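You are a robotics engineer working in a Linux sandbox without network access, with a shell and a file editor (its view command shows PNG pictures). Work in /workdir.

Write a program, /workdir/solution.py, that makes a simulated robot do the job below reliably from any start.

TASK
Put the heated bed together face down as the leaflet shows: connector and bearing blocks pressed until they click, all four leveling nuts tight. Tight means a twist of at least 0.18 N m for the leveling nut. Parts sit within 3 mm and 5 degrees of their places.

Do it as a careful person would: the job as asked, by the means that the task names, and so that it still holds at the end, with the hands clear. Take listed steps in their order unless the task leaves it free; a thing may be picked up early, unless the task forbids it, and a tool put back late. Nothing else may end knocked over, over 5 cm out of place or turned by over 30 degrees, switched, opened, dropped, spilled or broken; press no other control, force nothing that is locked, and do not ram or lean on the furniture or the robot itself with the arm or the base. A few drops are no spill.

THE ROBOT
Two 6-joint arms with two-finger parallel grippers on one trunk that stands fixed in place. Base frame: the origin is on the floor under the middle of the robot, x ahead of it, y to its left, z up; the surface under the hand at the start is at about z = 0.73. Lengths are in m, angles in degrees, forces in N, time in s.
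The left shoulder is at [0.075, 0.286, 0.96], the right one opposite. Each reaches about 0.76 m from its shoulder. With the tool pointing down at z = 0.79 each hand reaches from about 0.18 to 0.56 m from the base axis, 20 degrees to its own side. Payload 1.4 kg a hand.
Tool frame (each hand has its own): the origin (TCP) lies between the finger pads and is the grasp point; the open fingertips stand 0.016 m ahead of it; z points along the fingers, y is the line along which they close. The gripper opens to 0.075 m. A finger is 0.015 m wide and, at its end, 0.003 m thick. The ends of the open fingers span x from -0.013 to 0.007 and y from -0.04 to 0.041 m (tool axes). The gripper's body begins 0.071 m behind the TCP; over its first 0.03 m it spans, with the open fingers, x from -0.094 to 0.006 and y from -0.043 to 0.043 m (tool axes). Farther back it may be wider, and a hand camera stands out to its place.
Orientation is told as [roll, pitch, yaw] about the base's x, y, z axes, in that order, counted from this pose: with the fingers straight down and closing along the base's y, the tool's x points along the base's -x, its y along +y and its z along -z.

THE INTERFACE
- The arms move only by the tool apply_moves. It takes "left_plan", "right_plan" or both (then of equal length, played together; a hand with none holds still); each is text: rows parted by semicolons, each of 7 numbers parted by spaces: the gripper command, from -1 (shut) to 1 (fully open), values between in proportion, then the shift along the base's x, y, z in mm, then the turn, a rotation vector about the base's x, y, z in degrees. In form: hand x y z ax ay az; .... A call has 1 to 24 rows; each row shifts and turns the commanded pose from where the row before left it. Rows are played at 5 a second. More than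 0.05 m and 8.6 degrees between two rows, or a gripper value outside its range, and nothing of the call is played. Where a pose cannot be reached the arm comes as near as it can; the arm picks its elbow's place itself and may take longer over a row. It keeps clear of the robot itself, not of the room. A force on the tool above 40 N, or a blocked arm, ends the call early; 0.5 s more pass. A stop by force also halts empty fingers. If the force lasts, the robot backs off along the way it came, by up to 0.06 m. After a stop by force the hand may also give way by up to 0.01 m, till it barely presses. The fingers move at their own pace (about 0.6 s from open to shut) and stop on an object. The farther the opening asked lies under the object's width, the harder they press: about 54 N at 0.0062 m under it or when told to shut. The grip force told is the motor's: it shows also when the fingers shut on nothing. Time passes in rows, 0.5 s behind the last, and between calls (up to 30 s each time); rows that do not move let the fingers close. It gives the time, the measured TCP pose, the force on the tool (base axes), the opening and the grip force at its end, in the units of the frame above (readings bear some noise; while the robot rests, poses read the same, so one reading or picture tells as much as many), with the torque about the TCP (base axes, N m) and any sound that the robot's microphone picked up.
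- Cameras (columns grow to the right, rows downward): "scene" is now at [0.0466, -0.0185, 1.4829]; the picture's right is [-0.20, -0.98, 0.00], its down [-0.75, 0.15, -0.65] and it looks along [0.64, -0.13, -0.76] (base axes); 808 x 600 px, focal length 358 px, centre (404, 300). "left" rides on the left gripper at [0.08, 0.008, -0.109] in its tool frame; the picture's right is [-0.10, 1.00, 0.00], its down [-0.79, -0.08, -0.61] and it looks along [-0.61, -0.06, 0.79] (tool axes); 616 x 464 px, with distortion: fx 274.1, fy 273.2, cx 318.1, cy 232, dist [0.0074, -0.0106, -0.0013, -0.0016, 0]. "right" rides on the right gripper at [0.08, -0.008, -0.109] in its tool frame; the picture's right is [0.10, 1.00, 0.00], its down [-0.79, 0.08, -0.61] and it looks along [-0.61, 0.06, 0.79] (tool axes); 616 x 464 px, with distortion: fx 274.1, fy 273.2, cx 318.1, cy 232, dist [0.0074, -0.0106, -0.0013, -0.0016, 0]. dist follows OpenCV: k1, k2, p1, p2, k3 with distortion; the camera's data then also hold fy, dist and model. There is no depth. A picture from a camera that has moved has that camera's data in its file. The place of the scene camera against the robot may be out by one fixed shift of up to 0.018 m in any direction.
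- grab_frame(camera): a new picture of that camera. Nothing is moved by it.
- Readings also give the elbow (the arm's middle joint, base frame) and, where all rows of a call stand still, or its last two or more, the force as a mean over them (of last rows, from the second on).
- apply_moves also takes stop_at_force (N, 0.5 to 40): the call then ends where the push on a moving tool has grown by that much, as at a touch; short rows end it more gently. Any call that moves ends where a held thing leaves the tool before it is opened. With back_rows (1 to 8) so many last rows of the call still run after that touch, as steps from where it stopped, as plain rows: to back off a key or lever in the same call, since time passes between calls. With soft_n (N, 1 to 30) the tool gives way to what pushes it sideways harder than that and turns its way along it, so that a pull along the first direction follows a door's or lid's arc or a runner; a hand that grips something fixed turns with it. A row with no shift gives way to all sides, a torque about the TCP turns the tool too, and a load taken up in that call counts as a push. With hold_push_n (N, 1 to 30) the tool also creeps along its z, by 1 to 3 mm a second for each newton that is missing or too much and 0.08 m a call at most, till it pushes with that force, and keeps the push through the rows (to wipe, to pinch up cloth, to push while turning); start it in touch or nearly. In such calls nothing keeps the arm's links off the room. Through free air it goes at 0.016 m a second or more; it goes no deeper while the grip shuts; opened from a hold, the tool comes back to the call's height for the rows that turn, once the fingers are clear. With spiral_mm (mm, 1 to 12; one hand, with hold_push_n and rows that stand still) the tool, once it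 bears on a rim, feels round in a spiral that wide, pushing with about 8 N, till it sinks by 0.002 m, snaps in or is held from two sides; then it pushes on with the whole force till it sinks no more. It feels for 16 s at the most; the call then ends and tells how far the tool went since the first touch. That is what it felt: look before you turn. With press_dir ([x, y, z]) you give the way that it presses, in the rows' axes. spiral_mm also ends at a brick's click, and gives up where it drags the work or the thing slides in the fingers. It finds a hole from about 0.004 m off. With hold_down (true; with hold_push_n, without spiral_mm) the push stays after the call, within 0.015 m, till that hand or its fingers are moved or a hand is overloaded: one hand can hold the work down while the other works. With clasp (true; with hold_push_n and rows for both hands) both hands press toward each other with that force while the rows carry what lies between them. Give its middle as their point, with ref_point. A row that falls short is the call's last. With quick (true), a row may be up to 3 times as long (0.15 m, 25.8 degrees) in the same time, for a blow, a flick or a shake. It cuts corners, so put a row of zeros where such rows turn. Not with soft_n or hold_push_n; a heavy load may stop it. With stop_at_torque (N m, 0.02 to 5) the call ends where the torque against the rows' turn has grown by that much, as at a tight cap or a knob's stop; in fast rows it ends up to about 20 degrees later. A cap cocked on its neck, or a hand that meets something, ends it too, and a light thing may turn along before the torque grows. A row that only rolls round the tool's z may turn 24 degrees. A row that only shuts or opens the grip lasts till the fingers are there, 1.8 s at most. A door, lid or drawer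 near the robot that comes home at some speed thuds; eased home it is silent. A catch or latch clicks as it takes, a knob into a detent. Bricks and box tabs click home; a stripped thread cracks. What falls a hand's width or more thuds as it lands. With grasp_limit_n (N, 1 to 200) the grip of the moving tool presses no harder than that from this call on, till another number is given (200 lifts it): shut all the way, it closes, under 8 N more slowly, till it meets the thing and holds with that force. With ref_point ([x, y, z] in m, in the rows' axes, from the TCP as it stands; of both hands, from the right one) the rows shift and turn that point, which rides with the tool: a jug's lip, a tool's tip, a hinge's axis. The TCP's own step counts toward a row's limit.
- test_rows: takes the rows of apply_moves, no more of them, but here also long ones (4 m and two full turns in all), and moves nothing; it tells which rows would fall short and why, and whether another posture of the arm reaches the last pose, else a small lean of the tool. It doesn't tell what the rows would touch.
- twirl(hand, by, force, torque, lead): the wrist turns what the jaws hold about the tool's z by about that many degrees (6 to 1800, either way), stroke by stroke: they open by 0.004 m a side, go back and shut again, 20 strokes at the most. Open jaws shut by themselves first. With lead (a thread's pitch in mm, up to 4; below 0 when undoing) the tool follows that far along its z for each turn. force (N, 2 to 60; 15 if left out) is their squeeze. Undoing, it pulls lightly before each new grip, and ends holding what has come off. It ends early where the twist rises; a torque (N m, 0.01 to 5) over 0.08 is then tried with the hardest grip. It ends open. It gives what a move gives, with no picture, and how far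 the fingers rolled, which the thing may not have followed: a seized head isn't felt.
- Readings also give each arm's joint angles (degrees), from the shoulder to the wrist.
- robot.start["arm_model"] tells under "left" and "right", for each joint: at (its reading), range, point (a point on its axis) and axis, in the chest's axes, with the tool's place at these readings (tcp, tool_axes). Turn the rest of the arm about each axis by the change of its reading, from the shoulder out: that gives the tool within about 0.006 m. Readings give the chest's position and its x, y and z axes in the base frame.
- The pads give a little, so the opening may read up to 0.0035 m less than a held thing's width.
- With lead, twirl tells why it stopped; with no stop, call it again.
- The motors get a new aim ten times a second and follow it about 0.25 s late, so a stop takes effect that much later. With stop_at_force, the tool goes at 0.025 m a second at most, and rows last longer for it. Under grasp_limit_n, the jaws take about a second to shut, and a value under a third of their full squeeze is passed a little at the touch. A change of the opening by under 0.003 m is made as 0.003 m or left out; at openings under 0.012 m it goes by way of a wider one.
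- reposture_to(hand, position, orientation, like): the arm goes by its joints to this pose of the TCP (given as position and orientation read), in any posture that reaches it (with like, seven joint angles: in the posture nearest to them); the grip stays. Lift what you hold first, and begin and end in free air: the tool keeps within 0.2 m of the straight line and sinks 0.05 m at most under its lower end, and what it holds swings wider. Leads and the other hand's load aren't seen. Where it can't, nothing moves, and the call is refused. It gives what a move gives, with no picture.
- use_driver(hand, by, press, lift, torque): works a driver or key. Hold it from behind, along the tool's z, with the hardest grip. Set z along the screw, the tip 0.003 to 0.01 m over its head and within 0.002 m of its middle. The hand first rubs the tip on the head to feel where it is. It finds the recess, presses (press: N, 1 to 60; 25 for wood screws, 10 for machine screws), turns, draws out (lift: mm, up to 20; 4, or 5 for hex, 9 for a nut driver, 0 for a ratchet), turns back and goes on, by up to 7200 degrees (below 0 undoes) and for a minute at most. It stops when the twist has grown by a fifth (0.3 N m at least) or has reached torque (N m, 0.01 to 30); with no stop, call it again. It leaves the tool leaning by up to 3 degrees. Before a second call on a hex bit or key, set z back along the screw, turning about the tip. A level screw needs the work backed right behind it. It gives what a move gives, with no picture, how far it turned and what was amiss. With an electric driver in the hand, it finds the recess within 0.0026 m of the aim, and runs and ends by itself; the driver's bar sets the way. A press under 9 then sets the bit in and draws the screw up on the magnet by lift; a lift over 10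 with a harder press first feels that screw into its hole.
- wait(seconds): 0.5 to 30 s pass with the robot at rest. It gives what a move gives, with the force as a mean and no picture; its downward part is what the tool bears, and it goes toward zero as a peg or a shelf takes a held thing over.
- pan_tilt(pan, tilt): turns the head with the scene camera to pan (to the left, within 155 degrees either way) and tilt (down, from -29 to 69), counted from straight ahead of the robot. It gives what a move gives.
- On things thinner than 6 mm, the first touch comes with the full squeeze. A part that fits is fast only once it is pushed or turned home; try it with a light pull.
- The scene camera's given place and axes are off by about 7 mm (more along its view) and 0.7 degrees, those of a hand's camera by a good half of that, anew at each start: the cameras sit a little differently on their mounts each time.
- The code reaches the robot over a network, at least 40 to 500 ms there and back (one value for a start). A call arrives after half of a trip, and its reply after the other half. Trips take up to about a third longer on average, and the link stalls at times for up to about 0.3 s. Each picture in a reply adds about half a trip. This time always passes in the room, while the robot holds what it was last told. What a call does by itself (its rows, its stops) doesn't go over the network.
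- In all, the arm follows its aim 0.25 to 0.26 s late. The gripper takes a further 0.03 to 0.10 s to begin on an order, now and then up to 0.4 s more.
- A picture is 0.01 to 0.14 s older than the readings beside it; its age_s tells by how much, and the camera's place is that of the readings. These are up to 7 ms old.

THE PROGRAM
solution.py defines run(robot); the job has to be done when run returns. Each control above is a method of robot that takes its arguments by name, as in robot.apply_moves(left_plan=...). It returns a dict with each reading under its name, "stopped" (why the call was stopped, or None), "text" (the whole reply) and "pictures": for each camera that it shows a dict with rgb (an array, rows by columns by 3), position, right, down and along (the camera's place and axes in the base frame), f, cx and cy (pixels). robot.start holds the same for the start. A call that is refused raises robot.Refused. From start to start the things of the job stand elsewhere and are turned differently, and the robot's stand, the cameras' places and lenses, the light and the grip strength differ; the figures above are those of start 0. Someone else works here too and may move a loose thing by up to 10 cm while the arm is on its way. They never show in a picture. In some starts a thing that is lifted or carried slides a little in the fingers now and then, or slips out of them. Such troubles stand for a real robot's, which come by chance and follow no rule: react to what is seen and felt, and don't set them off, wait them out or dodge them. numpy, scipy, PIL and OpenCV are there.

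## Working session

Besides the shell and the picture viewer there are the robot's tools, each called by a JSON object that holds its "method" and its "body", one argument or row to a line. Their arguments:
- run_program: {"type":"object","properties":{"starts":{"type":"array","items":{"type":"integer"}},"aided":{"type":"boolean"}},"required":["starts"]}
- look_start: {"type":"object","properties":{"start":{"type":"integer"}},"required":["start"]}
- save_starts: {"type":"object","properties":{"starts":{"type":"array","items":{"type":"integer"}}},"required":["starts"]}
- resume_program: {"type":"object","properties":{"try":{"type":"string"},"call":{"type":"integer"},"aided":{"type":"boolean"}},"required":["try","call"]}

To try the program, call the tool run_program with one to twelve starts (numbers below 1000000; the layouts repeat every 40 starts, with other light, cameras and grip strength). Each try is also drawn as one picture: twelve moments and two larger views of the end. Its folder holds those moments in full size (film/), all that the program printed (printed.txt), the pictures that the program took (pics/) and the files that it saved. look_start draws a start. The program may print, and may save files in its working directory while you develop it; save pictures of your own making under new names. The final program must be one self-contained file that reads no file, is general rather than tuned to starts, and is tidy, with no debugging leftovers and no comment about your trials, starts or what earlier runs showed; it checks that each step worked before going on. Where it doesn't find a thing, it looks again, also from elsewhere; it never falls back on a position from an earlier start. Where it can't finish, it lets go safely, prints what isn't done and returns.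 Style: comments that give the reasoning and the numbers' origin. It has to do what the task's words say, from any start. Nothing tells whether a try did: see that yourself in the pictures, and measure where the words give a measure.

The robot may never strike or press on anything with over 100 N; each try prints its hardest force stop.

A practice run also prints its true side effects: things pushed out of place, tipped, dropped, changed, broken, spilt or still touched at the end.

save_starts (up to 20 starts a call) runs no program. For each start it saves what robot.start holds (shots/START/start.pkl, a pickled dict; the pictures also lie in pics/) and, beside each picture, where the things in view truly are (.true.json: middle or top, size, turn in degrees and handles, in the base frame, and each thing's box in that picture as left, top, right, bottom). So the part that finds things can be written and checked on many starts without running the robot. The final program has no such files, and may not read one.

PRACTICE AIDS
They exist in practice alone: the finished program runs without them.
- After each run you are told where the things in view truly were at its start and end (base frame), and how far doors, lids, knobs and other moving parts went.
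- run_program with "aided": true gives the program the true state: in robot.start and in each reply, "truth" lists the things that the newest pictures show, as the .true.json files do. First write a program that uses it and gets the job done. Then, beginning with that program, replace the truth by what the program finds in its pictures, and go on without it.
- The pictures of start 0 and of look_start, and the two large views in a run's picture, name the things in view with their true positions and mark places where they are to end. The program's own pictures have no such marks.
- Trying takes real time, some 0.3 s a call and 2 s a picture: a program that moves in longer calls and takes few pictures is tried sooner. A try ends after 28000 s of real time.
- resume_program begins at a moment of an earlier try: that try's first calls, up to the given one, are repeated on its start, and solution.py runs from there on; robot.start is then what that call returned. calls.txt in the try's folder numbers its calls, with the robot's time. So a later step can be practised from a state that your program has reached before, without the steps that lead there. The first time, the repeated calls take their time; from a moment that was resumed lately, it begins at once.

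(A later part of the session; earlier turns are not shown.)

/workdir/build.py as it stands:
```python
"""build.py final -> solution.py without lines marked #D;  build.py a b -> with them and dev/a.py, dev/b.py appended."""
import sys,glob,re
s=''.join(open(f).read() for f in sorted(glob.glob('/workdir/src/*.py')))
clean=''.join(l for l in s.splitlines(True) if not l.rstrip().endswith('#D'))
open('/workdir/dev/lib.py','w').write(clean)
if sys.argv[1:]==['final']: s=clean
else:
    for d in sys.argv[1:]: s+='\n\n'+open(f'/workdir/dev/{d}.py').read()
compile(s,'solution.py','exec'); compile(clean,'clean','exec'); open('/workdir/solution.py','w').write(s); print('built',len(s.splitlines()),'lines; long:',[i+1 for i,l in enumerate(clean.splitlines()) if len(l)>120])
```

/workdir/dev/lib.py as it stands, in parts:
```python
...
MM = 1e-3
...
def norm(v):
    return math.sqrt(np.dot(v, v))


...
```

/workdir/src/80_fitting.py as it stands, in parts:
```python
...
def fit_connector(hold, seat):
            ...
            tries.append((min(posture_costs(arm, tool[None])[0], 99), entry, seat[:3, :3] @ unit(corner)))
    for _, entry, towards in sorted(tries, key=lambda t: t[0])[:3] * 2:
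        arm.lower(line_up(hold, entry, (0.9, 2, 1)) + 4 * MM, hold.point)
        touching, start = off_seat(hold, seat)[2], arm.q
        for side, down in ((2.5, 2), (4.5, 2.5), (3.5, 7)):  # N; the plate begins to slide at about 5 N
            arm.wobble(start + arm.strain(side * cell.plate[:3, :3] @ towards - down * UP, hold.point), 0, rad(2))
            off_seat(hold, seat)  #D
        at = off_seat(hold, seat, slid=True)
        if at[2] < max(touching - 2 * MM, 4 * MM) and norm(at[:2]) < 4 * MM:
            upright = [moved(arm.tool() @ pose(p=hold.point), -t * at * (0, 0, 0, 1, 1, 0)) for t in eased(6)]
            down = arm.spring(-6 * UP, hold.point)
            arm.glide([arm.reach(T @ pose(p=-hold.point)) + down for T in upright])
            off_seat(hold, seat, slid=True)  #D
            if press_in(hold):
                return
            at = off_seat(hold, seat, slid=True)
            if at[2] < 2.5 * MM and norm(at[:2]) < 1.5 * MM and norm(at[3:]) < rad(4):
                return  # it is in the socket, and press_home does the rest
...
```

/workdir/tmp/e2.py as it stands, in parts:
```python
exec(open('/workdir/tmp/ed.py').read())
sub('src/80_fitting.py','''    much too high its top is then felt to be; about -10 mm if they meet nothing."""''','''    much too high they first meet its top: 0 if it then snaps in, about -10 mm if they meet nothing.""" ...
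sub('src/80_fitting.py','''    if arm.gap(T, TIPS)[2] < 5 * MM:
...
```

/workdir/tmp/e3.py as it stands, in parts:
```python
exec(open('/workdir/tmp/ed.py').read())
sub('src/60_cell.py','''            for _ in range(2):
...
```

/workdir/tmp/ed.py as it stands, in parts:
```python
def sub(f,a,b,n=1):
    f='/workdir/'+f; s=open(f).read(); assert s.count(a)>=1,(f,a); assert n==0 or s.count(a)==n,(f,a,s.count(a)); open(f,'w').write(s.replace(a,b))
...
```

```bash
cd /workdir; cat > tmp/e4.py <<'E'
exec(open('/workdir/tmp/ed.py').read())
sub('src/80_fitting.py','''        if at[2] < max(touching - 2 * MM, 4 * MM) and norm(at[:2]) < 4 * MM:
''','''        if at[2] < max(touching - 1 * MM, 4 * MM) and norm(at[:2]) < 2.5 * MM:  # tipped, it jams 1 to 2 mm deeper
''')
E
python3 tmp/e4.py; python3 build.py final; python3 - <<'E'
import glob,re
for f in sorted(glob.glob('/workdir/runs/04[13]*/log.txt')):
    out=[];cur=None
    for l in open(f):
        if l.startswith('=====') and ' final ' in l: cur=[l.split()[2][:2],0]; out.append(cur)
        elif l.startswith('====='): cur=None
        elif l.startswith('  try') and cur: cur[1]+=1
        elif l.startswith('TROUBLE'): out.append(['!',l[8:40].strip()])
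    print(f.split('/')[-2],' '.join(f'{a}{b}' for a,b in out)[:260])
E
cat src/88_near.py | head -160
```

```text
built 2961 lines; long: []
041_start108 st0 !the left arm was stopped on its st2 co1 sh1 ta1 ta1 ta1 ca1 be2 be2 le2 le2 le2 le2
041_start110 st2 co1 sh1 ta1 ta1 ta1 ca1 be2 be2 le2 le2 le2 le2
041_start135 st2 !the connector is no longer where co2 sh1 ta1 ta1 ta2 ca1 be3 be2 le5 le2 le2 le2
041_start144 !the right arm was stopped on its st2 co1 sh2 ta1 ta1 ta1 ca0 !the bed plate is no longer where ca1 be2 be2 le2 le2 le2 le2
041_start80 st3 co1 sh1 ta1 ta2 !the fingers did not get hold of ta1 ca1 be2 be2 le2 le0 !the leveling nut is no longer wh le2 le2 le2
041_start83 st2 co1 !the bed plate is no longer where co1 sh1 ta1 ta1 ta6 ca1 be2 be3 le2 le2 le2 le2
041_start85 st2 co1 sh2 ta1 ta0 !the tall spacer does not sit in ta1 ta1 ca1 be2 be0 !the fingers did not get hold of !no grip brings the bearing block !no grip brings the bearing block !no grip brings the bearing block !no grip brings the bearing block !no grip brings th
041_start89 st2 co1 sh1 ta3 ta1 ta1 ca3 be2 be2 le2 le2 le2 le2
041_start91 st2 co1 sh1 ta1 ta1 ta7 ca1 be2 be2 le2 le2 le2 le2
041_start99 st2 co3 sh1 ta1 ta1 ta1 ca1 be2 be2 le2 le2 le2 le2
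043_start101 st2 co3 sh1 ta1 ta1 ta1 ca1 be2 be2 le2 le2 le2 le3
043_start102 st2 co1 sh1 ta1 ta9 !the fingers did not get hold of ta2 ca1 be2 be2 le2 le2 le2 le3
043_start107 st2 co0 !the right arm was stopped on its sh1 ta1 ta1 ta1 ca1 be3 be2 le2 le2 le2 le2
043_start81 st2 !the right arm was stopped on its co1 sh3 ta1 ta1 ta1 ca1 be2 be2 le2 le2 le2 le2
043_start84 st2 co5 sh1 ta1 ta1 ta1 ca1 be3 be2 le2 le2 le2 le2
043_start88 st2 co6 !the connector does not go in 509 co1 sh1 ta1 ta1 ta1 ca1 be2 be2 le2 le2 le2 le2
043_start90 st0 !the strain relief is no longer w st2 co4 sh1 ta1 ta1 ta1 ca1 be2 be3 le2 le2 le2 le2
043_start94 !the left camera does not see the !the left camera does not see the st2 co3 sh1 ta1 ta1 ta1 ca0 !the carriage is no longer where ca2 be2 be2 le2 le2 le2 le2
043_start96 st2 !the left arm was stopped on its co2 sh1 ta1 ta1 ta1 ca3 be2 be2 le2 le13 !the leveling nut does not go on le2 le2 le2
043_start98 st2 co3 sh1 ta1 ta1 ta2 ca0 !the right arm was stopped on its ca1 be2 be0 !the bearing block has slipped ou be22 le2 le2 !the leveling nut or the plate is !the bed plate is not to be made !the bed plate is not to be made !the bed plate is not to be made !the b


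# ---------------------------------------------------------------------------
# Bringing things near. A part has to be within about 0.69 m of an arm's base to be
# pinched, and the plate's studs within 0.53 m for the hand to turn about them.
# ---------------------------------------------------------------------------

def too_far(cell, part):
    """Up to 0.68 m a slight grip is still surer than raking."""
    far = norm((part.centre - ARM_BASE[cell.nearer_arm(part.centre).side])[:2])
    return far > 0.64 and part.kind is not CARRIAGE and not within_grasp(cell, part, cell.furniture(), far < 0.68)


def rake(cell, part):
    """Rolled onto its side, the hand can tilt further before its camera meets the table, and reaches 4 cm more.
    The shut fingers are laid over the part's far edge and draw it 45 mm closer, pressing with 3 N. On its flat top
    they would only slide, so they go as far beyond the edge, and as steeply, as the arm allows."""
    arm, terrain, best = cell.nearer_arm(part.centre), Terrain(cell.things(part)), (np.inf,)
    corners = apply(part.pose, part.kind.shape.corners) - part.centre
    turns, tilts = rad(range(-24, 25, 8)), rad(range(48, 67, 3))
    for turn, tilt, roll, beyond in itertools.product(turns, tilts, rad([90, -90]), np.array([4, 9, 14]) * MM):
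        R = tool_axes(bearing(arm, part.centre) + turn, tilt) @ rot_z(roll)
        out = unit(R[:, 2] * (1, 1, 0))
        tips = part.centre + ((corners @ out).max() + beyond) * out + corners[:, 2].max() * UP
        way = np.array([pose(R, tips - back * out - R @ TIPS) for back in np.arange(0, 46, 5) * MM])
        path = terrain.distance(part.centre + way[:, :3, 3] - way[0, :3, 3]).min()
        cost = 0.1 * posture_costs(arm, way).max() + 5 * (path < part.kind.spot + 3 * MM) + 4 * tilt - 150 * beyond
        if terrain.room(shifted(way, -4 * MM * UP), 0).min() > 3 * MM:
            best = min(best, (cost, way, out), key=lambda b: b[0])
    if not np.isfinite(best[0]):
        return
    (_, way, out), planned = best, part.centre
    P('===== rake', part.kind.name, best[0], planned * 1e3, deg(arm.joints(way[0])), deg(angle_between(way[0][:3, 2], -UP)), (apply(way[0], TIPS) - planned) @ out * 1e3)  #D
    cell.use(arm).set_opening(0, HARDEST)
    cell.doubtful.append(part)
    travel(arm, arm.reach(shifted(way[0], 20 * MM * UP)), exact=True)
    if not measure_again(cell, arm, part, 9 * MM):
        raise Trouble(f"the {part.kind.name} is no longer where it was")
    way = shifted(way, part.centre - planned)
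    arm.aim(way[0], TIPS, (2 * MM, rad(4), rad(5)), (4 * MM, 9 * MM))
    arm.lower(6 * MM - arm.gap(way[0], TIPS)[2], TIPS)
    P('  raking', mmdeg(arm.gap(way[0], TIPS)), arm.reading('force')); shot(cell.look(arm), part.kind, part.pose, 'rake')  #D
    down = arm.spring(-3 * UP, TIPS)
    arm.glide([arm.reach(T) + down for T in way[1:]])
    P('  raked', mmdeg(arm.gap(way[-1], TIPS)), arm.reading('force')); shot(cell.look(arm), part.kind, shifted(part.pose, -0.045 * out), 'rake')  #D
    rise(arm, 35 * MM)
    cell.loose.remove(part)
    if not any(examine(cell, part.kind, part.centre - back * out, thorough=True) for back in (35 * MM, 0)):
        raise Trouble(f"the {part.kind.name} is not to be seen after raking it")


PLATE_CORNERS = np.array([(x, y, 0) for x in (-75, 75) for y in (-75, 75)]) * MM
WORK_POINTS = np.array([(x, y, 0) for x, y in (*STUDS, SOCKET)]) * MM


def awkwardness(T, board):
    """Grows as the studs get too far from the arms or too close to their stand; as they stand out over the board's
    edge, where pressing tips the plate; and as the plate leaves the middle, where either arm can bring parts."""
    points = apply(T, WORK_POINTS)
    far = np.min([np.linalg.norm((points - base)[:, :2], axis=1) for base in ARM_BASE.values()], axis=0)
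    out = (np.abs(apply(inverse(board), points)[:, :2]) - BOARD_HALF).max(1)
    costs = np.logaddexp(0, (far - 0.515) / 0.008) + np.exp((0.33 - points[:, 0]) / 0.015)
    return (costs + np.logaddexp(0, out / 0.003 + 1)).sum() + 6 * abs(T[1, 3])


def swept(cell, goal):
    """The plate's poses on the way to the goal."""
    gap = difference(goal, cell.plate)
    return [moved(cell.plate, gap * t) for t in np.linspace(0, 1, int(norm(gap[:3]) / 0.03) + 3)[1:]]


def in_the_way(cell, goal):
    """The loose parts that the plate comes within 15 mm of; it swings a little as it is drawn."""
    places = [inverse(T) for T in swept(cell, goal)]
    outlines = [(part, apply(part.pose, part.kind.shape.corners)) for part in cell.loose]
    return [part for part, corners in outlines
            if any(np.abs(apply(T, corners)[:, :2]).max(1).min() < 90 * MM for T in places)]


def carriage_grips(cell):
    """For each arm the tool's poses, in the plate's axes, with which it could both take the carriage and put it on."""
    grips, seats = grips_for(CARRIAGE, False), twins(CARRIAGE, pose(p=18 * MM * UP))
    starts = [T for part in cell.loose if part.kind is CARRIAGE for T in twins(CARRIAGE, part.pose)]
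    if not starts:
        return {}
    takes = np.isfinite(stance_costs(cell, grips, starts, Terrain(cell.furniture())).min(1) + grips.cost)
    return {arm: np.vstack([seat @ grips.tool[way] for seat in seats]) for arm, way in zip(cell.arms.values(), takes)}


def better_place(cell, stuck):
    """The best pose for the plate on the board, or None if it is not worth moving. stuck: parts that stay."""
    grips = carriage_grips(cell)

    def strain(T):
        """The carriage is too flat to be set down on the way and change hands, so one arm has to reach both places."""
        costs = [posture_costs(arm, T @ tools).min(initial=np.inf) for arm, tools in grips.items()]
        return np.clip(3 * (min(costs, default=0) - 1.5), 0, 30)  # up to 1.5 the arm is well within its reach

    options, now = [], awkwardness(cell.plate, cell.board) + strain(cell.plate)
    for turn, x, y in itertools.product(rad(np.arange(-45, 46, 7.5)), np.arange(-28, 29, 2), np.arange(-8, 9)):
        T = pose(rot_z(turn) @ cell.plate[:3, :3], np.r_[apply(cell.board, (0.01 * x, 0.01 * y, 0))[:2], PLATE_Z])
        if (np.abs(apply(inverse(cell.board) @ T, PLATE_CORNERS)[:, :2]) < BOARD_HALF + 8 * MM).all():
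            effort = 1 + 4 * norm(T[:3, 3] - cell.plate[:3, 3]) + abs(turn)
            options.append((awkwardness(T, cell.board) + effort, T))
    best = (now, None)
    for cost, T in sorted(options, key=lambda option: option[0]):
        if cost < best[0]:
            parts = in_the_way(cell, T)
            if not any(part.kind is CARRIAGE or part in stuck for part in parts):
                best = min(best, (cost + strain(T) + 0.7 * len(parts), T), key=lambda b: b[0])
    P('better place', now, best[0], cell.plate[:3, 3] * 1e3, None if best[1] is None else mmdeg(difference(best[1], cell.plate)), [posture_costs(arm, (cell.plate if best[1] is None else best[1]) @ tools).min(initial=40) for arm, tools in grips.items()])  #D
    return best[1]


def drag_plate(cell, goal):
    """Takes the plate by a stud and draws it towards the goal, as far as one grip reaches. A stud in front is
    best, as the plate trails behind it; and its weight is borne best with the fingers closing towards its middle."""
    start, terrain, best = cell.plate, Terrain(cell.things()), (np.inf,)
    gap = difference(goal, start)
    axes = [tool_axes(azimuth, tilt) for azimuth in rad(range(0, 360, 15)) for tilt in rad(range(0, 40, 8))]
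    for stud in np.array([(x, y, 19) for x, y in STUDS]) * MM:
        grips = np.array([pose(R, stud - 6 * MM * R[:, 2]) for R in axes])
        outward = unit(stud * (1, 1, 0))
        costs = 1.5 * np.abs(grips[:, :3, 0] @ outward) - 1.5 * unit(gap[:3]) @ start[:3, :3] @ outward
        costs = np.where(terrain.room(start @ grips, 35 * MM) > 4 * MM, costs, np.inf)
        for arm, share in itertools.product(cell.arms.values(), (1, 0.7, 0.4)):
            postures = [posture_costs(arm, moved(start, gap * share * t) @ grips) for t in (0, 0.5, 1)]
            total = costs + 0.5 * np.max(postures, axis=0) + 8 * (1 - share)
            best = min(best, (total.min(), arm, grips[total.argmin()], share), key=lambda b: b[0])
    if not np.isfinite(best[0]):
        raise Trouble("no hand reaches a stud of the bed plate")
    _, arm, grip, share = best
    P('drag', best[0], arm.side, share, grip[:3, 3] * 1e3, deg(angle_between(grip[:3, 2], -UP)))  #D
    cell.use(arm).set_opening(35 * MM, LIGHT)
    hover_over(arm, terrain, start @ grip, 35 * MM, 30 * MM)
    if cell.look(arm, at_plate=True).on_plate is None:
        raise Trouble("the bed plate is no longer where it was")
    start = cell.plate
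    descend(arm, start @ grip, terrain.room([start @ grip], 35 * MM)[0])
    arm.set_opening(0)
    arm.set_opening(0, HARDEST)
    if arm.opening > 2 * MM:
        gap = gap * share + np.r_[9 * MM * unit(gap[:3]), 0, 0, 0]  # by so much the arm yields to the plate's drag
        n = int(max(norm(gap[:3]) / (5 * MM), abs(gap[5]) / rad(2))) + 2
        way = [shifted(moved(start, gap * t), 3 * MM * (t < 1) * UP) @ grip for t in eased(n)]
        arm.glide([arm.reach(T) for T in way])
        T = arm.tool() @ inverse(grip)
        cell.gauge.plate = pose(rot_z(heading(T)), (*T[:2, 3], PLATE_Z))
    P('  dragged', arm.opening * 1e3, arm.reading('force'), mmdeg(difference(cell.plate, goal)))  #D
    arm.set_opening(35 * MM)
    rise(arm, 35 * MM)
    cell.gauge.loosen(8 * MM, rad(6))
    cell.check_plate()
```

```bash
cd /workdir; (OMP_NUM_THREADS=1 timeout 280 python3 -u tmp/mock.py 33 | cut -c1-260 | tail -4) & (OMP_NUM_THREADS=1 timeout 280 python3 -u tmp/mock.py 39 | cut -c1-260 | tail -4); wait; rm -rf src_v12; cp -r src src_v12; python3 build.py final; python3 -m pyflakes solution.py 2>/dev/null | head; grep -n "#D\|open(\|pickle\| P(" solution.py | head; head -40 solution.py; cp solution.py tmp/final_v12.py
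```

```text
33 aside:tall2 DRAG <0.2 at [432.   1.] carr [ 0.1 40. ]> relil3 conn~l8 connl2 shorl1 talll1 tallr1 talll1 carrl1 blocr1 blocr2 nutl1 [l17/180] nutr2 [l17/170] nutr1 [r17/150] nutr1 [r12/180] | 2486s calls 1150 pics 270 cpu 37
39 aside:bear2 DRAG <0.6 at [414. -10.] carr [0.1 1.6]> relil3 conn~l8 connr2 shorl2 tallr2 talll1 talll1 carrl1 blocr1 blocr1 nutl1 [l17/160] nutl3 
   HIT(-1 row 0/24 at [438.9  50.5 769.4] ['take', 'take', 'hover_over']) [r17/160] nutr1 [r17/180] nutr1 [l17/170] | 2465s calls 1127 pics 249 cpu 38
built 2961 lines; long: []
"""Puts the heated bed together, face down, in the leaflet's order.

The joints are soft and their readings are degrees off, while the holes have half a millimetre to spare. So:

1. Both hand cameras look at the bed plate from several poses. Its known outline tells each arm's errors, and
   every later picture that shows the plate refines them.
2. Parts are found as spots of colour, then measured by fitting their edges in two or three close pictures.
3. The bare plate is drawn to where the hands can work on all four studs; parts in its way are put aside.
4. Each part is carried in a grip that suits both where it lies and its seat, if need be by way of setting it down.
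   Over the seat, part and plate are measured in one and the same picture, and the hand is pulsed into line.
5. Connector and blocks are pressed until they are heard to click. Nuts are run down by strokes and tightened
   by the wrist's torque reading.

Each step is checked by sight, sound or feel. After any mishap everything is looked at anew, and the job goes on
from the first step that is not done. Lengths are in m and angles in radians, unless said otherwise.
"""

import collections
import contextlib
import functools
import itertools
import math
import re

import cv2
import numpy as np
from scipy.spatial import ConvexHull

MM = 1e-3
rad, deg = np.radians, np.degrees
UP = np.array([0.0, 0.0, 1.0])


class Trouble(Exception):
    """A step did not work out; the text says which and why."""


# ---------------------------------------------------------------------------
# Poses. A pose is a 4 x 4 matrix; a small motion is (shift, rotation vector).
# ---------------------------------------------------------------------------
```

{"method": "run_program", "body": {
  "starts": [150,151,152,153,154,155,156,157,158,159],
  "aided": false
}}

```text
start 150: the program ran to its end; ended at 2522 s after 1375 calls; force stops 0; side effects: none; picture: runs/045_start150/film.png
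truly, at the start (base frame, m): heated bed plate middle [0.455, 0.0, 0.76], turned -90.0 degrees; strain relief middle [0.281, 0.241, 0.744], turned 46.0 degrees; tall bed spacer middle [0.265, 0.089, 0.739], turned -40.0 degrees; tall bed spacer middle [0.336, 0.072, 0.751], turned -176.0 degrees; short bed spacer middle [0.444, 0.317, 0.748], turned 71.0 degrees; tall bed spacer middle [0.497, 0.11, 0.751], turned 34.0 degrees; bed carriage middle [0.502, 0.215, 0.756], turned -90.0 degrees; heater connector middle [0.338, 0.203, 0.748], turned 80.0 degrees; linear bearing block middle [0.34, -0.007, 0.754], turned -136.0 degrees; linear bearing block middle [0.54, -0.244, 0.754], turned 12.0 degrees; leveling nut middle [0.517, -0.168, 0.748], turned 51.0 degrees; leveling nut middle [0.336, -0.313, 0.748], turned -11.0 degrees; leveling nut middle [0.571, -0.078, 0.748], turned 173.0 degrees; leveling nut middle [0.318, -0.227, 0.748], turned 7.0 degrees; green work board middle [0.44, 0.0, 0.74], turned -90.0 degrees; heated bed leaflet middle [0.741, -0.098, 0.863], turned -95.0 degrees
truly, at the end (base frame, m): heated bed plate middle [0.424, -0.025, 0.76], turned -84.0 degrees; strain relief middle [0.488, 0.025, 0.755], turned -84.0 degrees; tall bed spacer middle [0.363, 0.023, 0.758], turned -70.0 degrees; tall bed spacer middle [0.375, -0.086, 0.758], turned 151.0 degrees; short bed spacer middle [0.472, 0.036, 0.76], turned 38.0 degrees; tall bed spacer middle [0.484, -0.073, 0.758], turned 27.0 degrees; bed carriage middle [0.423, -0.025, 0.772], turned -84.0 degrees; heater connector middle [0.484, -0.024, 0.76], turned 96.0 degrees; linear bearing block middle [0.425, -0.047, 0.783], turned -83.0 degrees; linear bearing block middle [0.42, -0.003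, 0.783], turned 96.0 degrees; leveling nut middle [0.484, -0.074, 0.777], turned 46.0 degrees; leveling nut middle [0.363, 0.024, 0.777], turned 16.0 degrees; leveling nut middle [0.472, 0.036, 0.777], turned 139.0 degrees; leveling nut middle [0.375, -0.086, 0.777], turned -31.0 degrees; orange cloth middle [0.428, 0.516, 0.748], its own corners [[0.534, 0.539, 0.731], [0.427, 0.546, 0.731], [0.362, 0.446, 0.744], [0.47, 0.571, 0.732]], 25% lying open; red parts tray middle [0.48, 0.74, 0.873], turned -90.0 degrees
The heated bed is together.

start 151: the program ran to its end; ended at 2398 s after 1333 calls; force stops 0; side effects: none; picture: runs/045_start151/film.png
truly, at the start (base frame, m): heated bed plate middle [0.534, 0.07, 0.76], turned -78.0 degrees; strain relief middle [0.365, 0.141, 0.748], turned 46.0 degrees; tall bed spacer middle [0.332, 0.436, 0.739], turned 128.0 degrees; tall bed spacer middle [0.451, 0.274, 0.751], turned 165.0 degrees; short bed spacer middle [0.478, 0.41, 0.748], turned -33.0 degrees; tall bed spacer middle [0.429, 0.222, 0.751], turned 105.0 degrees; bed carriage middle [0.552, 0.315, 0.756], turned -90.0 degrees; heater connector middle [0.318, 0.209, 0.739], turned 139.0 degrees; linear bearing block middle [0.567, -0.057, 0.754], turned -107.0 degrees; linear bearing block middle [0.493, -0.183, 0.754], turned 75.0 degrees; leveling nut middle [0.344, 0.055, 0.748], turned -29.0 degrees; leveling nut middle [0.601, -0.196, 0.748], turned 67.0 degrees; leveling nut middle [0.298, -0.05, 0.736], turned -67.0 degrees; leveling nut middle [0.333, -0.14, 0.745], turned -81.0 degrees; green work board middle [0.49, 0.1, 0.74], turned -90.0 degrees
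truly, at the end (base frame, m): heated bed plate middle [0.442, 0.133, 0.76], turned -87.0 degrees; strain relief middle [0.51, 0.18, 0.755], turned -87.0 degrees; tall bed spacer middle [0.385, 0.186, 0.758], turned 101.0 degrees; bed carriage middle [0.442, 0.133, 0.772], turned -88.0 degrees; heater connector middle [0.502, 0.131, 0.76], turned -88.0 degrees; linear bearing block middle [0.441, 0.155, 0.783], turned -87.0 degrees; linear bearing block middle [0.443, 0.111, 0.783], turned 92.0 degrees; leveling nut middle [0.494, 0.191, 0.777], turned -82.0 degrees; leveling nut middle [0.385, 0.186, 0.777], turned 79.0 degrees; leveling nut middle [0.499, 0.081, 0.777], turned -52.0 degrees; leveling nut middle [0.389, 0.076, 0.777], turned 14.0 degrees; orange cloth middle [0.478, 0.616, 0.748], its own corners [[0.584, 0.639, 0.731], [0.477, 0.645, 0.731], [0.412, 0.546, 0.744], [0.52, 0.671, 0.732]], 25% lying open; green work board middle [0.49, 0.1, 0.74], turned -90.0 degrees
The heated bed is together.

start 152: the program ran to its end; ended at 2740 s after 1504 calls; force stops 0; side effects: none; picture: runs/045_start152/film.png
truly, at the start (base frame, m): heated bed plate middle [0.555, 0.05, 0.76], turned -90.0 degrees; strain relief middle [0.473, 0.301, 0.748], turned 24.0 degrees; tall bed spacer middle [0.396, 0.327, 0.751], turned -107.0 degrees; tall bed spacer middle [0.369, 0.163, 0.738], turned -88.0 degrees; short bed spacer middle [0.346, 0.217, 0.736], turned 20.0 degrees; tall bed spacer middle [0.447, 0.124, 0.751], turned -98.0 degrees; bed carriage middle [0.602, 0.265, 0.756], turned -90.0 degrees; heater connector middle [0.485, 0.175, 0.748], turned -37.0 degrees; linear bearing block middle [0.439, 0.071, 0.754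], turned 129.0 degrees; linear bearing block middle [0.47, -0.238, 0.754], turned 96.0 degrees; leveling nut middle [0.397, -0.061, 0.748], turned 177.0 degrees; leveling nut middle [0.496, -0.176, 0.748], turned -105.0 degrees; leveling nut middle [0.42, 0.012, 0.748], turned -38.0 degrees; green work board middle [0.54, 0.05, 0.74], turned -90.0 degrees
truly, at the end (base frame, m): heated bed plate middle [0.456, -0.156, 0.76], turned -92.0 degrees; strain relief middle [0.527, -0.114, 0.755], turned -92.0 degrees; tall bed spacer middle [0.4, -0.209, 0.758], turned -169.0 degrees; tall bed spacer middle [0.402, -0.1, 0.758], turned -132.0 degrees; short bed spacer middle [0.512, -0.102, 0.76], turned -48.0 degrees; tall bed spacer middle [0.509, -0.212, 0.758], turned -137.0 degrees; bed carriage middle [0.455, -0.155, 0.772], turned -91.0 degrees; heater connector middle [0.516, -0.162, 0.76], turned 88.0 degrees; linear bearing block middle [0.455, -0.177, 0.783], turned 88.0 degrees; linear bearing block middle [0.456, -0.133, 0.783], turned 89.0 degrees; leveling nut middle [0.509, -0.212, 0.777], turned 61.0 degrees; leveling nut middle [0.399, -0.209, 0.777], turned -163.0 degrees; leveling nut middle [0.402, -0.099, 0.777], turned -66.0 degrees; leveling nut middle [0.512, -0.102, 0.777], turned 111.0 degrees; orange cloth middle [0.528, 0.566, 0.748], its own corners [[0.634, 0.589, 0.731], [0.527, 0.595, 0.731], [0.462, 0.496, 0.744], [0.57, 0.621, 0.732]], 25% lying open
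The heated bed is together.

start 153: the program ran to its end; ended at 2334 s after 1300 calls; force stops 0; side effects: none; picture: runs/045_start153/film.png
truly, at the start (base frame, m): heated bed plate middle [0.538, 0.0, 0.76], turned -21.0 degrees; strain relief middle [0.4, 0.187, 0.748], turned 164.0 degrees; tall bed spacer middle [0.365, 0.277, 0.751], turned -33.0 degrees; tall bed spacer middle [0.524, 0.12, 0.751], turned -71.0 degrees; short bed spacer middle [0.469, 0.318, 0.748], turned -176.0 degrees; tall bed spacer middle [0.368, 0.051, 0.751], turned -132.0 degrees; bed carriage middle [0.552, 0.215, 0.756], turned -90.0 degrees; heater connector middle [0.36, 0.101, 0.748], turned -168.0 degrees; linear bearing block middle [0.366, -0.167, 0.754], turned 160.0 degrees; leveling nut middle [0.504, -0.188, 0.748], turned -44.0 degrees; leveling nut middle [0.407, -0.251, 0.748], turned -55.0 degrees; leveling nut middle [0.309, -0.063, 0.736], turned -87.0 degrees; leveling nut middle [0.427, -0.317, 0.748], turned 63.0 degrees; green work board middle [0.49, 0.0, 0.74], turned -90.0 degrees
truly, at the end (base frame, m): heated bed plate middle [0.437, -0.047, 0.76], turned 5.0 degrees; strain relief middle [0.387, 0.019, 0.755], turned 5.0 degrees; tall bed spacer middle [0.388, -0.107, 0.758], turned -96.0 degrees; tall bed spacer middle [0.487, 0.012, 0.758], turned -40.0 degrees; tall bed spacer middle [0.497, -0.096, 0.758], turned 108.0 degrees; bed carriage middle [0.437, -0.047, 0.772], turned 5.0 degrees; heater connector middle [0.436, 0.013, 0.76], turned -175.0 degrees; linear bearing block middle [0.415, -0.049, 0.783], turned -175.0 degrees; linear bearing block middle [0.459, -0.045, 0.783], turned 5.0 degrees;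 leveling nut middle [0.487, 0.013, 0.777], turned -27.0 degrees; leveling nut middle [0.497, -0.097, 0.777], turned -45.0 degrees; leveling nut middle [0.377, 0.003, 0.777], turned -38.0 degrees; leveling nut middle [0.387, -0.107, 0.777], turned 88.0 degrees; orange cloth middle [0.478, 0.515, 0.748], its own corners [[0.584, 0.539, 0.731], [0.477, 0.545, 0.731], [0.408, 0.442, 0.74], [0.52, 0.571, 0.732]], 25% lying open; red parts tray middle [0.53, 0.74, 0.873], turned -90.0 degrees; hex key middle [0.44, 0.82, 0.862], turned -90.0 degrees
The heated bed is together.

start 154: the program ran to its end; ended at 3058 s after 1630 calls; force stops 0; side effects: none; picture: runs/045_start154/film.png
truly, at the start (base frame, m): heated bed plate middle [0.494, -0.024, 0.76], turned 95.0 degrees; strain relief middle [0.376, 0.126, 0.748], turned -45.0 degrees; tall bed spacer middle [0.48, 0.378, 0.739], turned 5.0 degrees; tall bed spacer middle [0.347, 0.06, 0.751], turned 133.0 degrees; short bed spacer middle [0.345, 0.331, 0.748], turned 104.0 degrees; tall bed spacer middle [0.438, 0.208, 0.751], turned -52.0 degrees; bed carriage middle [0.546, 0.214, 0.756], turned -89.0 degrees; heater connector middle [0.439, 0.248, 0.748], turned -129.0 degrees; linear bearing block middle [0.355, 0.002, 0.754], turned 28.0 degrees; linear bearing block middle [0.366, -0.224, 0.754], turned 1.0 degrees; leveling nut middle [0.62, -0.046, 0.748], turned -23.0 degrees; leveling nut middle [0.384, -0.293, 0.748], turned -8.0 degrees; leveling nut middle [0.531, -0.169, 0.748], turned -138.0 degrees; leveling nut middle [0.649, -0.26, 0.746], turned -99.0 degrees; green work board middle [0.489, -0.003, 0.74], turned -89.0 degrees
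truly, at the end (base frame, m): heated bed plate middle [0.434, -0.035, 0.76], turned 126.0 degrees; strain relief middle [0.403, -0.111, 0.755], turned 125.0 degrees; short bed spacer middle [0.422, -0.112, 0.76], turned 81.0 degrees; bed carriage middle [0.435, -0.035, 0.772], turned -54.0 degrees; heater connector middle [0.383, -0.066, 0.76], turned -55.0 degrees; linear bearing block middle [0.448, -0.053, 0.783], turned -55.0 degrees; linear bearing block middle [0.422, -0.017, 0.783], turned -55.0 degrees; leveling nut middle [0.357, -0.022, 0.777], turned 10.0 degrees; leveling nut middle [0.447, 0.042, 0.777], turned 23.0 degrees; leveling nut middle [0.422, -0.112, 0.777], turned -164.0 degrees; leveling nut middle [0.649, -0.261, 0.746], turned -97.0 degrees; orange cloth middle [0.478, 0.516, 0.748], its own corners [[0.584, 0.539, 0.731], [0.477, 0.545, 0.731], [0.412, 0.446, 0.744], [0.52, 0.571, 0.732]], 25% lying open; red parts tray middle [0.53, 0.74, 0.873], turned -90.0 degrees; hex key middle [0.44, 0.82, 0.862], turned -90.0 degrees
truly, parts that move: spool scale tare button slides from 0 (shut) to 2 (open) mm: -0 at the start, -0 to -0 on the way, -0 at the end
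Stopped, because no leveling nut is found.
Not done: 1 x leveling nut.

start 155: the program ran to its end; ended at 2490 s after 1346 calls; force stops 0; side effects: none; picture: runs/045_start155/film.png
truly, at the start (base frame, m): heated bed plate middle [0.505, 0.05, 0.76], turned -90.0 degrees; strain relief middle [0.338, 0.092, 0.748], turned 32.0 degrees; tall bed spacer middle [0.366, 0.386, 0.751], turned 164.0 degrees; tall bed spacer middle [0.327, 0.168, 0.739], turned -108.0 degrees; short bed spacer middle [0.417, 0.36, 0.748], turned -27.0 degrees; tall bed spacer middle [0.344, 0.212, 0.751], turned -160.0 degrees; bed carriage middle [0.552, 0.265, 0.756], turned -90.0 degrees; heater connector middle [0.385, 0.244, 0.748], turned -166.0 degrees; linear bearing block middle [0.549, -0.069, 0.754], turned -73.0 degrees; linear bearing block middle [0.508, -0.261, 0.754], turned 52.0 degrees; leveling nut middle [0.62, -0.005, 0.748], turned -38.0 degrees; leveling nut middle [0.364, -0.174, 0.748], turned -5.0 degrees; leveling nut middle [0.309, -0.012, 0.736], turned -122.0 degrees; leveling nut middle [0.455, -0.164, 0.748], turned 128.0 degrees; green work board middle [0.49, 0.05, 0.74], turned -90.0 degrees
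truly, at the end (base frame, m): heated bed plate middle [0.422, 0.037, 0.76], turned -91.0 degrees; strain relief middle [0.493, 0.079, 0.755], turned -92.0 degrees; tall bed spacer middle [0.368, 0.093, 0.758], turned 138.0 degrees; tall bed spacer middle [0.477, -0.019, 0.758], turned 16.0 degrees; bed carriage middle [0.422, 0.037, 0.772], turned -91.0 degrees; heater connector middle [0.482, 0.032, 0.76], turned 88.0 degrees; linear bearing block middle [0.422, 0.059, 0.783], turned -91.0 degrees; linear bearing block middle [0.422, 0.015, 0.783], turned 90.0 degrees; leveling nut middle [0.478, 0.091, 0.777], turned -98.0 degrees; leveling nut middle [0.368, 0.093, 0.777], turned -2.0 degrees; leveling nut middle [0.367, -0.017, 0.777], turned 100.0 degrees; leveling nut middle [0.477, -0.019, 0.777], turned 109.0 degrees; orange cloth middle [0.478, 0.566, 0.748], its own corners [[0.584, 0.589, 0.731], [0.477, 0.595, 0.731], [0.412, 0.496, 0.744], [0.52, 0.621, 0.732]], 25% lying open; red parts tray middle [0.53, 0.79, 0.873], turned -90.0 degrees
The heated bed is together.

start 156: the program ran to its end; ended at 2603 s after 1393 calls; force stops 0; side effects: none; picture: runs/045_start156/film.png
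truly, at the start (base frame, m): heated bed plate middle [0.505, -0.098, 0.76], turned -90.0 degrees; strain relief middle [0.327, -0.021, 0.745], turned -23.0 degrees; tall bed spacer middle [0.286, 0.16, 0.739], turned -60.0 degrees; tall bed spacer middle [0.442, 0.025, 0.751], turned 11.0 degrees; short bed spacer middle [0.343, 0.286, 0.736], turned 140.0 degrees; tall bed spacer middle [0.426, 0.082, 0.751], turned 55.0 degrees; bed carriage middle [0.552, 0.117, 0.756], turned -90.0 degrees; heater connector middle [0.488, 0.017, 0.748], turned 160.0 degrees; linear bearing block middle [0.363, -0.171, 0.754], turned 156.0 degrees; linear bearing block middle [0.53, -0.393, 0.754], turned 11.0 degrees; leveling nut middle [0.372, -0.101, 0.748], turned -80.0 degrees; leveling nut middle [0.415, -0.292, 0.748], turned 116.0 degrees; leveling nut middle [0.409, -0.229, 0.748], turned 3.0 degrees; leveling nut middle [0.344, -0.295, 0.748], turned -143.0 degrees; orange cloth middle [0.478, 0.416, 0.748], its own corners [[0.584, 0.439, 0.731], [0.477, 0.445, 0.731], [0.412, 0.346, 0.744], [0.52, 0.471, 0.732]], 25% lying open; green work board middle [0.49, -0.098, 0.74], turned -90.0 degrees
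truly, at the end (base frame, m): heated bed plate middle [0.443, -0.13, 0.76], turned -99.0 degrees; strain relief middle [0.519, -0.098, 0.755], turned -99.0 degrees; tall bed spacer middle [0.397, -0.068, 0.758], turned -106.0 degrees; tall bed spacer middle [0.49, -0.193, 0.758], turned -26.0 degrees; short bed spacer middle [0.505, -0.084, 0.76], turned 149.0 degrees; tall bed spacer middle [0.381, -0.177, 0.758], turned 15.0 degrees; bed carriage middle [0.443, -0.131, 0.772], turned -99.0 degrees; heater connector middle [0.502, -0.144, 0.76], turned 81.0 degrees; linear bearing block middle [0.446, -0.109, 0.783], turned 80.0 degrees; linear bearing block middle [0.439, -0.152, 0.783], turned 81.0 degrees; leveling nut middle [0.489, -0.193, 0.777], turned -131.0 degrees; leveling nut middle [0.381, -0.177, 0.777], turned 92.0 degrees; leveling nut middle [0.506, -0.084, 0.777], turned -113.0 degrees; leveling nut middle [0.397, -0.068, 0.777], turned -128.0 degrees; orange cloth middle [0.478, 0.416, 0.748], its own corners [[0.584, 0.439, 0.731], [0.477, 0.445, 0.731], [0.412, 0.346, 0.744], [0.52, 0.471, 0.732]], 25% lying open; hex key middle [0.44, 0.72, 0.862], turned -90.0 degrees
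The heated bed is together.

start 157: the program ran to its end; ended at 2465 s after 1381 calls; force stops 0; side effects: none; picture: runs/045_start157/film.png
truly, at the start (base frame, m): heated bed plate middle [0.504, -0.047, 0.76], turned -90.0 degrees; strain relief middle [0.33, 0.058, 0.745], turned 73.0 degrees; tall bed spacer middle [0.494, 0.322, 0.738], turned 179.0 degrees; tall bed spacer middle [0.344, 0.124, 0.751], turned 76.0 degrees; short bed spacer middle [0.403, 0.262, 0.748], turned -118.0 degrees; tall bed spacer middle [0.378, -0.021, 0.751], turned 164.0 degrees; bed carriage middle [0.552, 0.168, 0.756], turned -90.0 degrees; heater connector middle [0.341, -0.013, 0.748], turned 48.0 degrees; linear bearing block middle [0.354, -0.203, 0.754], turned 52.0 degrees; linear bearing block middle [0.46, -0.349, 0.754], turned -65.0 degrees; leveling nut middle [0.369, -0.135, 0.748], turned -168.0 degrees; leveling nut middle [0.625, -0.359, 0.748], turned 44.0 degrees; leveling nut middle [0.591, -0.163, 0.748], turned -55.0 degrees; leveling nut middle [0.356, -0.277, 0.748], turned -13.0 degrees; green work board middle [0.489, -0.047, 0.74], turned -90.0 degrees; orange cloth middle [0.478, 0.466, 0.748], its own corners [[0.584, 0.489, 0.731], [0.477, 0.495, 0.731], [0.412, 0.396, 0.744], [0.52, 0.521, 0.732]], 25% lying open
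truly, at the end (base frame, m): heated bed plate middle [0.447, -0.12, 0.76], turned -117.0 degrees; strain relief middle [0.528, -0.113, 0.755], turned -118.0 degrees; tall bed spacer middle [0.423, -0.045, 0.758], turned 101.0 degrees; tall bed spacer middle [0.373, -0.143, 0.758], turned 49.0 degrees; short bed spacer middle [0.521, -0.096, 0.76], turned -164.0 degrees; tall bed spacer middle [0.47, -0.194, 0.758], turned 149.0 degrees; bed carriage middle [0.446, -0.12, 0.772], turned -117.0 degrees; heater connector middle [0.498, -0.152, 0.76], turned -119.0 degrees; linear bearing block middle [0.456, -0.1, 0.783], turned 62.0 degrees; linear bearing block middle [0.436, -0.139, 0.783], turned 61.0 degrees; leveling nut middle [0.373, -0.143, 0.777], turned 135.0 degrees; leveling nut middle [0.423, -0.045, 0.777], turned 54.0 degrees; leveling nut middle [0.521, -0.096, 0.777], turned -103.0 degrees; leveling nut middle [0.47, -0.194, 0.777], turned 2.0 degrees; orange cloth middle [0.476, 0.464, 0.745], its own corners [[0.595, 0.482, 0.739], [0.477, 0.494, 0.731], [0.406, 0.39, 0.736], [0.519, 0.521, 0.732]], 25% lying open; red parts tray middle [0.53, 0.69, 0.873], turned -90.0 degrees
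The heated bed is together.

start 158: the program ran to its end; ended at 2609 s after 1500 calls; force stops 0; side effects: none; picture: runs/045_start158/film.png
truly, at the start (base frame, m): heated bed plate middle [0.505, 0.0, 0.76], turned -90.0 degrees; strain relief middle [0.396, 0.245, 0.748], turned -149.0 degrees; tall bed spacer middle [0.314, 0.084, 0.739], turned -60.0 degrees; tall bed spacer middle [0.326, 0.201, 0.739], turned -108.0 degrees; short bed spacer middle [0.344, 0.343, 0.748], turned 12.0 degrees; tall bed spacer middle [0.396, 0.114, 0.751], turned 100.0 degrees; bed carriage middle [0.552, 0.215, 0.756], turned -90.0 degrees; heater connector middle [0.459, 0.11, 0.748], turned -118.0 degrees; linear bearing block middle [0.32, -0.07, 0.742], turned -102.0 degrees; linear bearing block middle [0.521, -0.191, 0.754], turned 38.0 degrees; leveling nut middle [0.335, -0.165, 0.746], turned -41.0 degrees; leveling nut middle [0.355, -0.006, 0.748], turned -165.0 degrees; leveling nut middle [0.333, -0.281, 0.745], turned 18.0 degrees; orange cloth middle [0.478, 0.516, 0.748], its own corners [[0.584, 0.539, 0.731], [0.477, 0.545, 0.731], [0.412, 0.446, 0.744], [0.52, 0.571, 0.732]], 25% lying open; green work board middle [0.49, 0.0, 0.74], turned -90.0 degrees; hex key middle [0.44, 0.82, 0.862], turned -90.0 degrees
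truly, at the end (base frame, m): heated bed plate middle [0.44, -0.016, 0.76], turned -94.0 degrees; strain relief middle [0.512, 0.023, 0.755], turned -93.0 degrees; tall bed spacer middle [0.382, -0.067, 0.758], turned -122.0 degrees; tall bed spacer middle [0.388, 0.043, 0.758], turned -134.0 degrees; tall bed spacer middle [0.491, -0.074, 0.758], turned 58.0 degrees; bed carriage middle [0.44, -0.015, 0.772], turned -94.0 degrees; heater connector middle [0.5, -0.024, 0.76], turned 85.0 degrees; linear bearing block middle [0.441, 0.007, 0.783], turned -94.0 degrees; linear bearing block middle [0.438, -0.037, 0.783], turned 87.0 degrees; leveling nut middle [0.499, 0.036, 0.777], turned 67.0 degrees; leveling nut middle [0.389, 0.043, 0.777], turned -40.0 degrees; leveling nut middle [0.491, -0.074, 0.777], turned 144.0 degrees; leveling nut middle [0.382, -0.067, 0.777], turned 109.0 degrees; orange cloth middle [0.478, 0.515, 0.748], its own corners [[0.584, 0.539, 0.731], [0.477, 0.545, 0.731], [0.399, 0.44, 0.735], [0.52, 0.571, 0.732]], 25% lying open; red parts tray middle [0.53, 0.74, 0.873], turned -90.0 degrees; hex key middle [0.44, 0.82, 0.862], turned -90.0 degrees
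The heated bed is together.

start 159: the program ran to its end; ended at 2687 s after 1371 calls; force stops 0; side effects: none; picture: runs/045_start159/film.png
truly, at the start (base frame, m): heated bed plate middle [0.457, -0.009, 0.76], turned -89.0 degrees; strain relief middle [0.355, 0.16, 0.748], turned -6.0 degrees; tall bed spacer middle [0.403, 0.33, 0.751], turned 87.0 degrees; tall bed spacer middle [0.331, 0.04, 0.751], turned -177.0 degrees; short bed spacer middle [0.245, 0.18, 0.736], turned 87.0 degrees; tall bed spacer middle [0.412, 0.114, 0.751], turned -149.0 degrees; bed carriage middle [0.5, 0.207, 0.756], turned -89.0 degrees; heater connector middle [0.383, 0.242, 0.748], turned -154.0 degrees; linear bearing block middle [0.334, -0.076, 0.754], turned 92.0 degrees; linear bearing block middle [0.383, -0.302, 0.754], turned 15.0 degrees; leveling nut middle [0.402, -0.132, 0.748], turned 158.0 degrees; leveling nut middle [0.31, -0.32, 0.748], turned 162.0 degrees; leveling nut middle [0.288, -0.143, 0.746], turned -150.0 degrees; leveling nut middle [0.539, -0.308, 0.748], turned -41.0 degrees; green work board middle [0.442, -0.009, 0.74], turned -89.0 degrees; heated bed leaflet middle [0.735, -0.084, 0.863], turned -90.0 degrees
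truly, at the end (base frame, m): heated bed plate middle [0.432, -0.015, 0.76], turned -103.0 degrees; strain relief middle [0.51, 0.012, 0.755], turned -103.0 degrees; tall bed spacer middle [0.392, 0.051, 0.758], turned 54.0 degrees; tall bed spacer middle [0.473, -0.081, 0.758], turned 151.0 degrees; tall bed spacer middle [0.367, -0.056, 0.758], turned 174.0 degrees; bed carriage middle [0.432, -0.015, 0.772], turned -103.0 degrees; heater connector middle [0.489, -0.033, 0.76], turned 76.0 degrees; linear bearing block middle [0.437, 0.007, 0.783], turned 77.0 degrees; linear bearing block middle [0.427, -0.036, 0.784], turned 77.0 degrees; leveling nut middle [0.498, 0.026, 0.777], turned 116.0 degrees; leveling nut middle [0.366, -0.056, 0.777], turned 116.0 degrees; leveling nut middle [0.473, -0.081, 0.777], turned -33.0 degrees; leveling nut middle [0.391, 0.051, 0.777], turned -19.0 degrees; orange cloth middle [0.428, 0.516, 0.748], its own corners [[0.534, 0.539, 0.731], [0.427, 0.546, 0.731], [0.362, 0.446, 0.744], [0.47, 0.571, 0.732]], 25% lying open; red parts tray middle [0.48, 0.74, 0.873], turned -90.0 degrees; hex key middle [0.39, 0.82, 0.862], turned -90.0 degrees
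The heated bed is together.
```

```bash
cd /workdir; ls runs/045_start154 | head; cat runs/045_start154/printed.txt; ls runs/045_start154/film; ls runs/045_start154/pics | wc -l; tail -3 runs/045_start154/calls.txt; ls runs/045_start150; cat tmp/tw.py; sed -n 75,100p src/40_finding.py
```

```text
calls.txt
film
film.png
pics
printed.txt
solution.py
Stopped, because no leveling nut is found.
Not done: 1 x leveling nut.
00_0s.png
01_56s.png
02_144s.png
03_245s.png
04_497s.png
05_758s.png
06_1037s.png
07_1289s.png
08_1776s.png
09_2185s.png
10_2837s.png
11_3058s.png
928
1628 3050.7 s grab_frame
1629 3054.9 s apply_moves
1630 3058.2 s apply_moves
calls.txt
film
film.png
pics
printed.txt
solution.py
import sys,re,glob
for d in sorted(glob.glob(f'runs/{sys.argv[1]}_start*')):
    out=[];cur=[]
    for l in open(d+'/log.txt'):
        if l.startswith('  twist'):
            x=re.sub(r'[\[\],]','',l).split(); cur.append((float(x[1]),float(x[8]),float(x[9])))
        elif cur and not l.startswith('TEXT'):
            out.append(cur); cur=[]
    if cur: out.append(cur)
    for c in out: print(d[5:],len(c),'fr',c[0][2],' '.join(f'{a:.0f}:{t:.2f}' for a,t,_ in c[-8:]))
            T, contrast = outline_match(image * seen, kind.shape, rad(np.arange(0, 180, 5)), 10 * MM)
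            found[kind] = [(contrast, T[:3, 3] + 12 * MM * UP)]
            continue
        around = disc(image, 1.3 * kind.spot, 2 * kind.spot)
        strength = disc(image, 0, kind.spot) - 1.5 * around
        if kind is NUT:  # shadows are dark, too, but have no brass in the middle
            strength = (strength + around) * ramp(disc(brass, 0, 7 * MM) - disc(brass, 9 * MM, 16 * MM), -0.03, 0.1)
        if kind is CONNECTOR:  # on the white table only its shading gives it away
            even = cv2.medianBlur(np.clip(light * 100 + 128, 0, 255).astype(np.uint8), 21) / 100 - 1.28
            uneven = np.minimum(np.abs(light - even), 0.3).astype(np.float32)
            shading = disc(uneven, 0, 1.3 * kind.spot) - disc(uneven, 2 * kind.spot, 3 * kind.spot)
            strength = np.maximum(strength, 4 * shading * ramp(disc(image, 0, 1.5 * kind.spot), 0.5, 0.8))
        strength = strength * seen
        peaks = np.argwhere((strength >= cv2.dilate(strength, np.ones((11, 11)))) & (strength > 0.08))
        found[kind] = sorted(((strength[i, j], np.array([MAP_X[i, j], MAP_Y[i, j], heights[i, j]])) for i, j in peaks),
                             key=lambda spot: -spot[0])
    return found


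class Sight:
    """One picture, prepared for fitting one kind of part. blockers: (shape, pose) of what may hide it."""

    def __init__(self, view, kind, blockers=()):
        self.view, self.shape, self.blockers = view, kind.shape, blockers
        self.tint = view.tint(kind, 0.8).astype(np.float32)
        self.near_tint = 0.3 + 0.7 * cv2.dilate(self.tint, np.ones((5, 5)))
```

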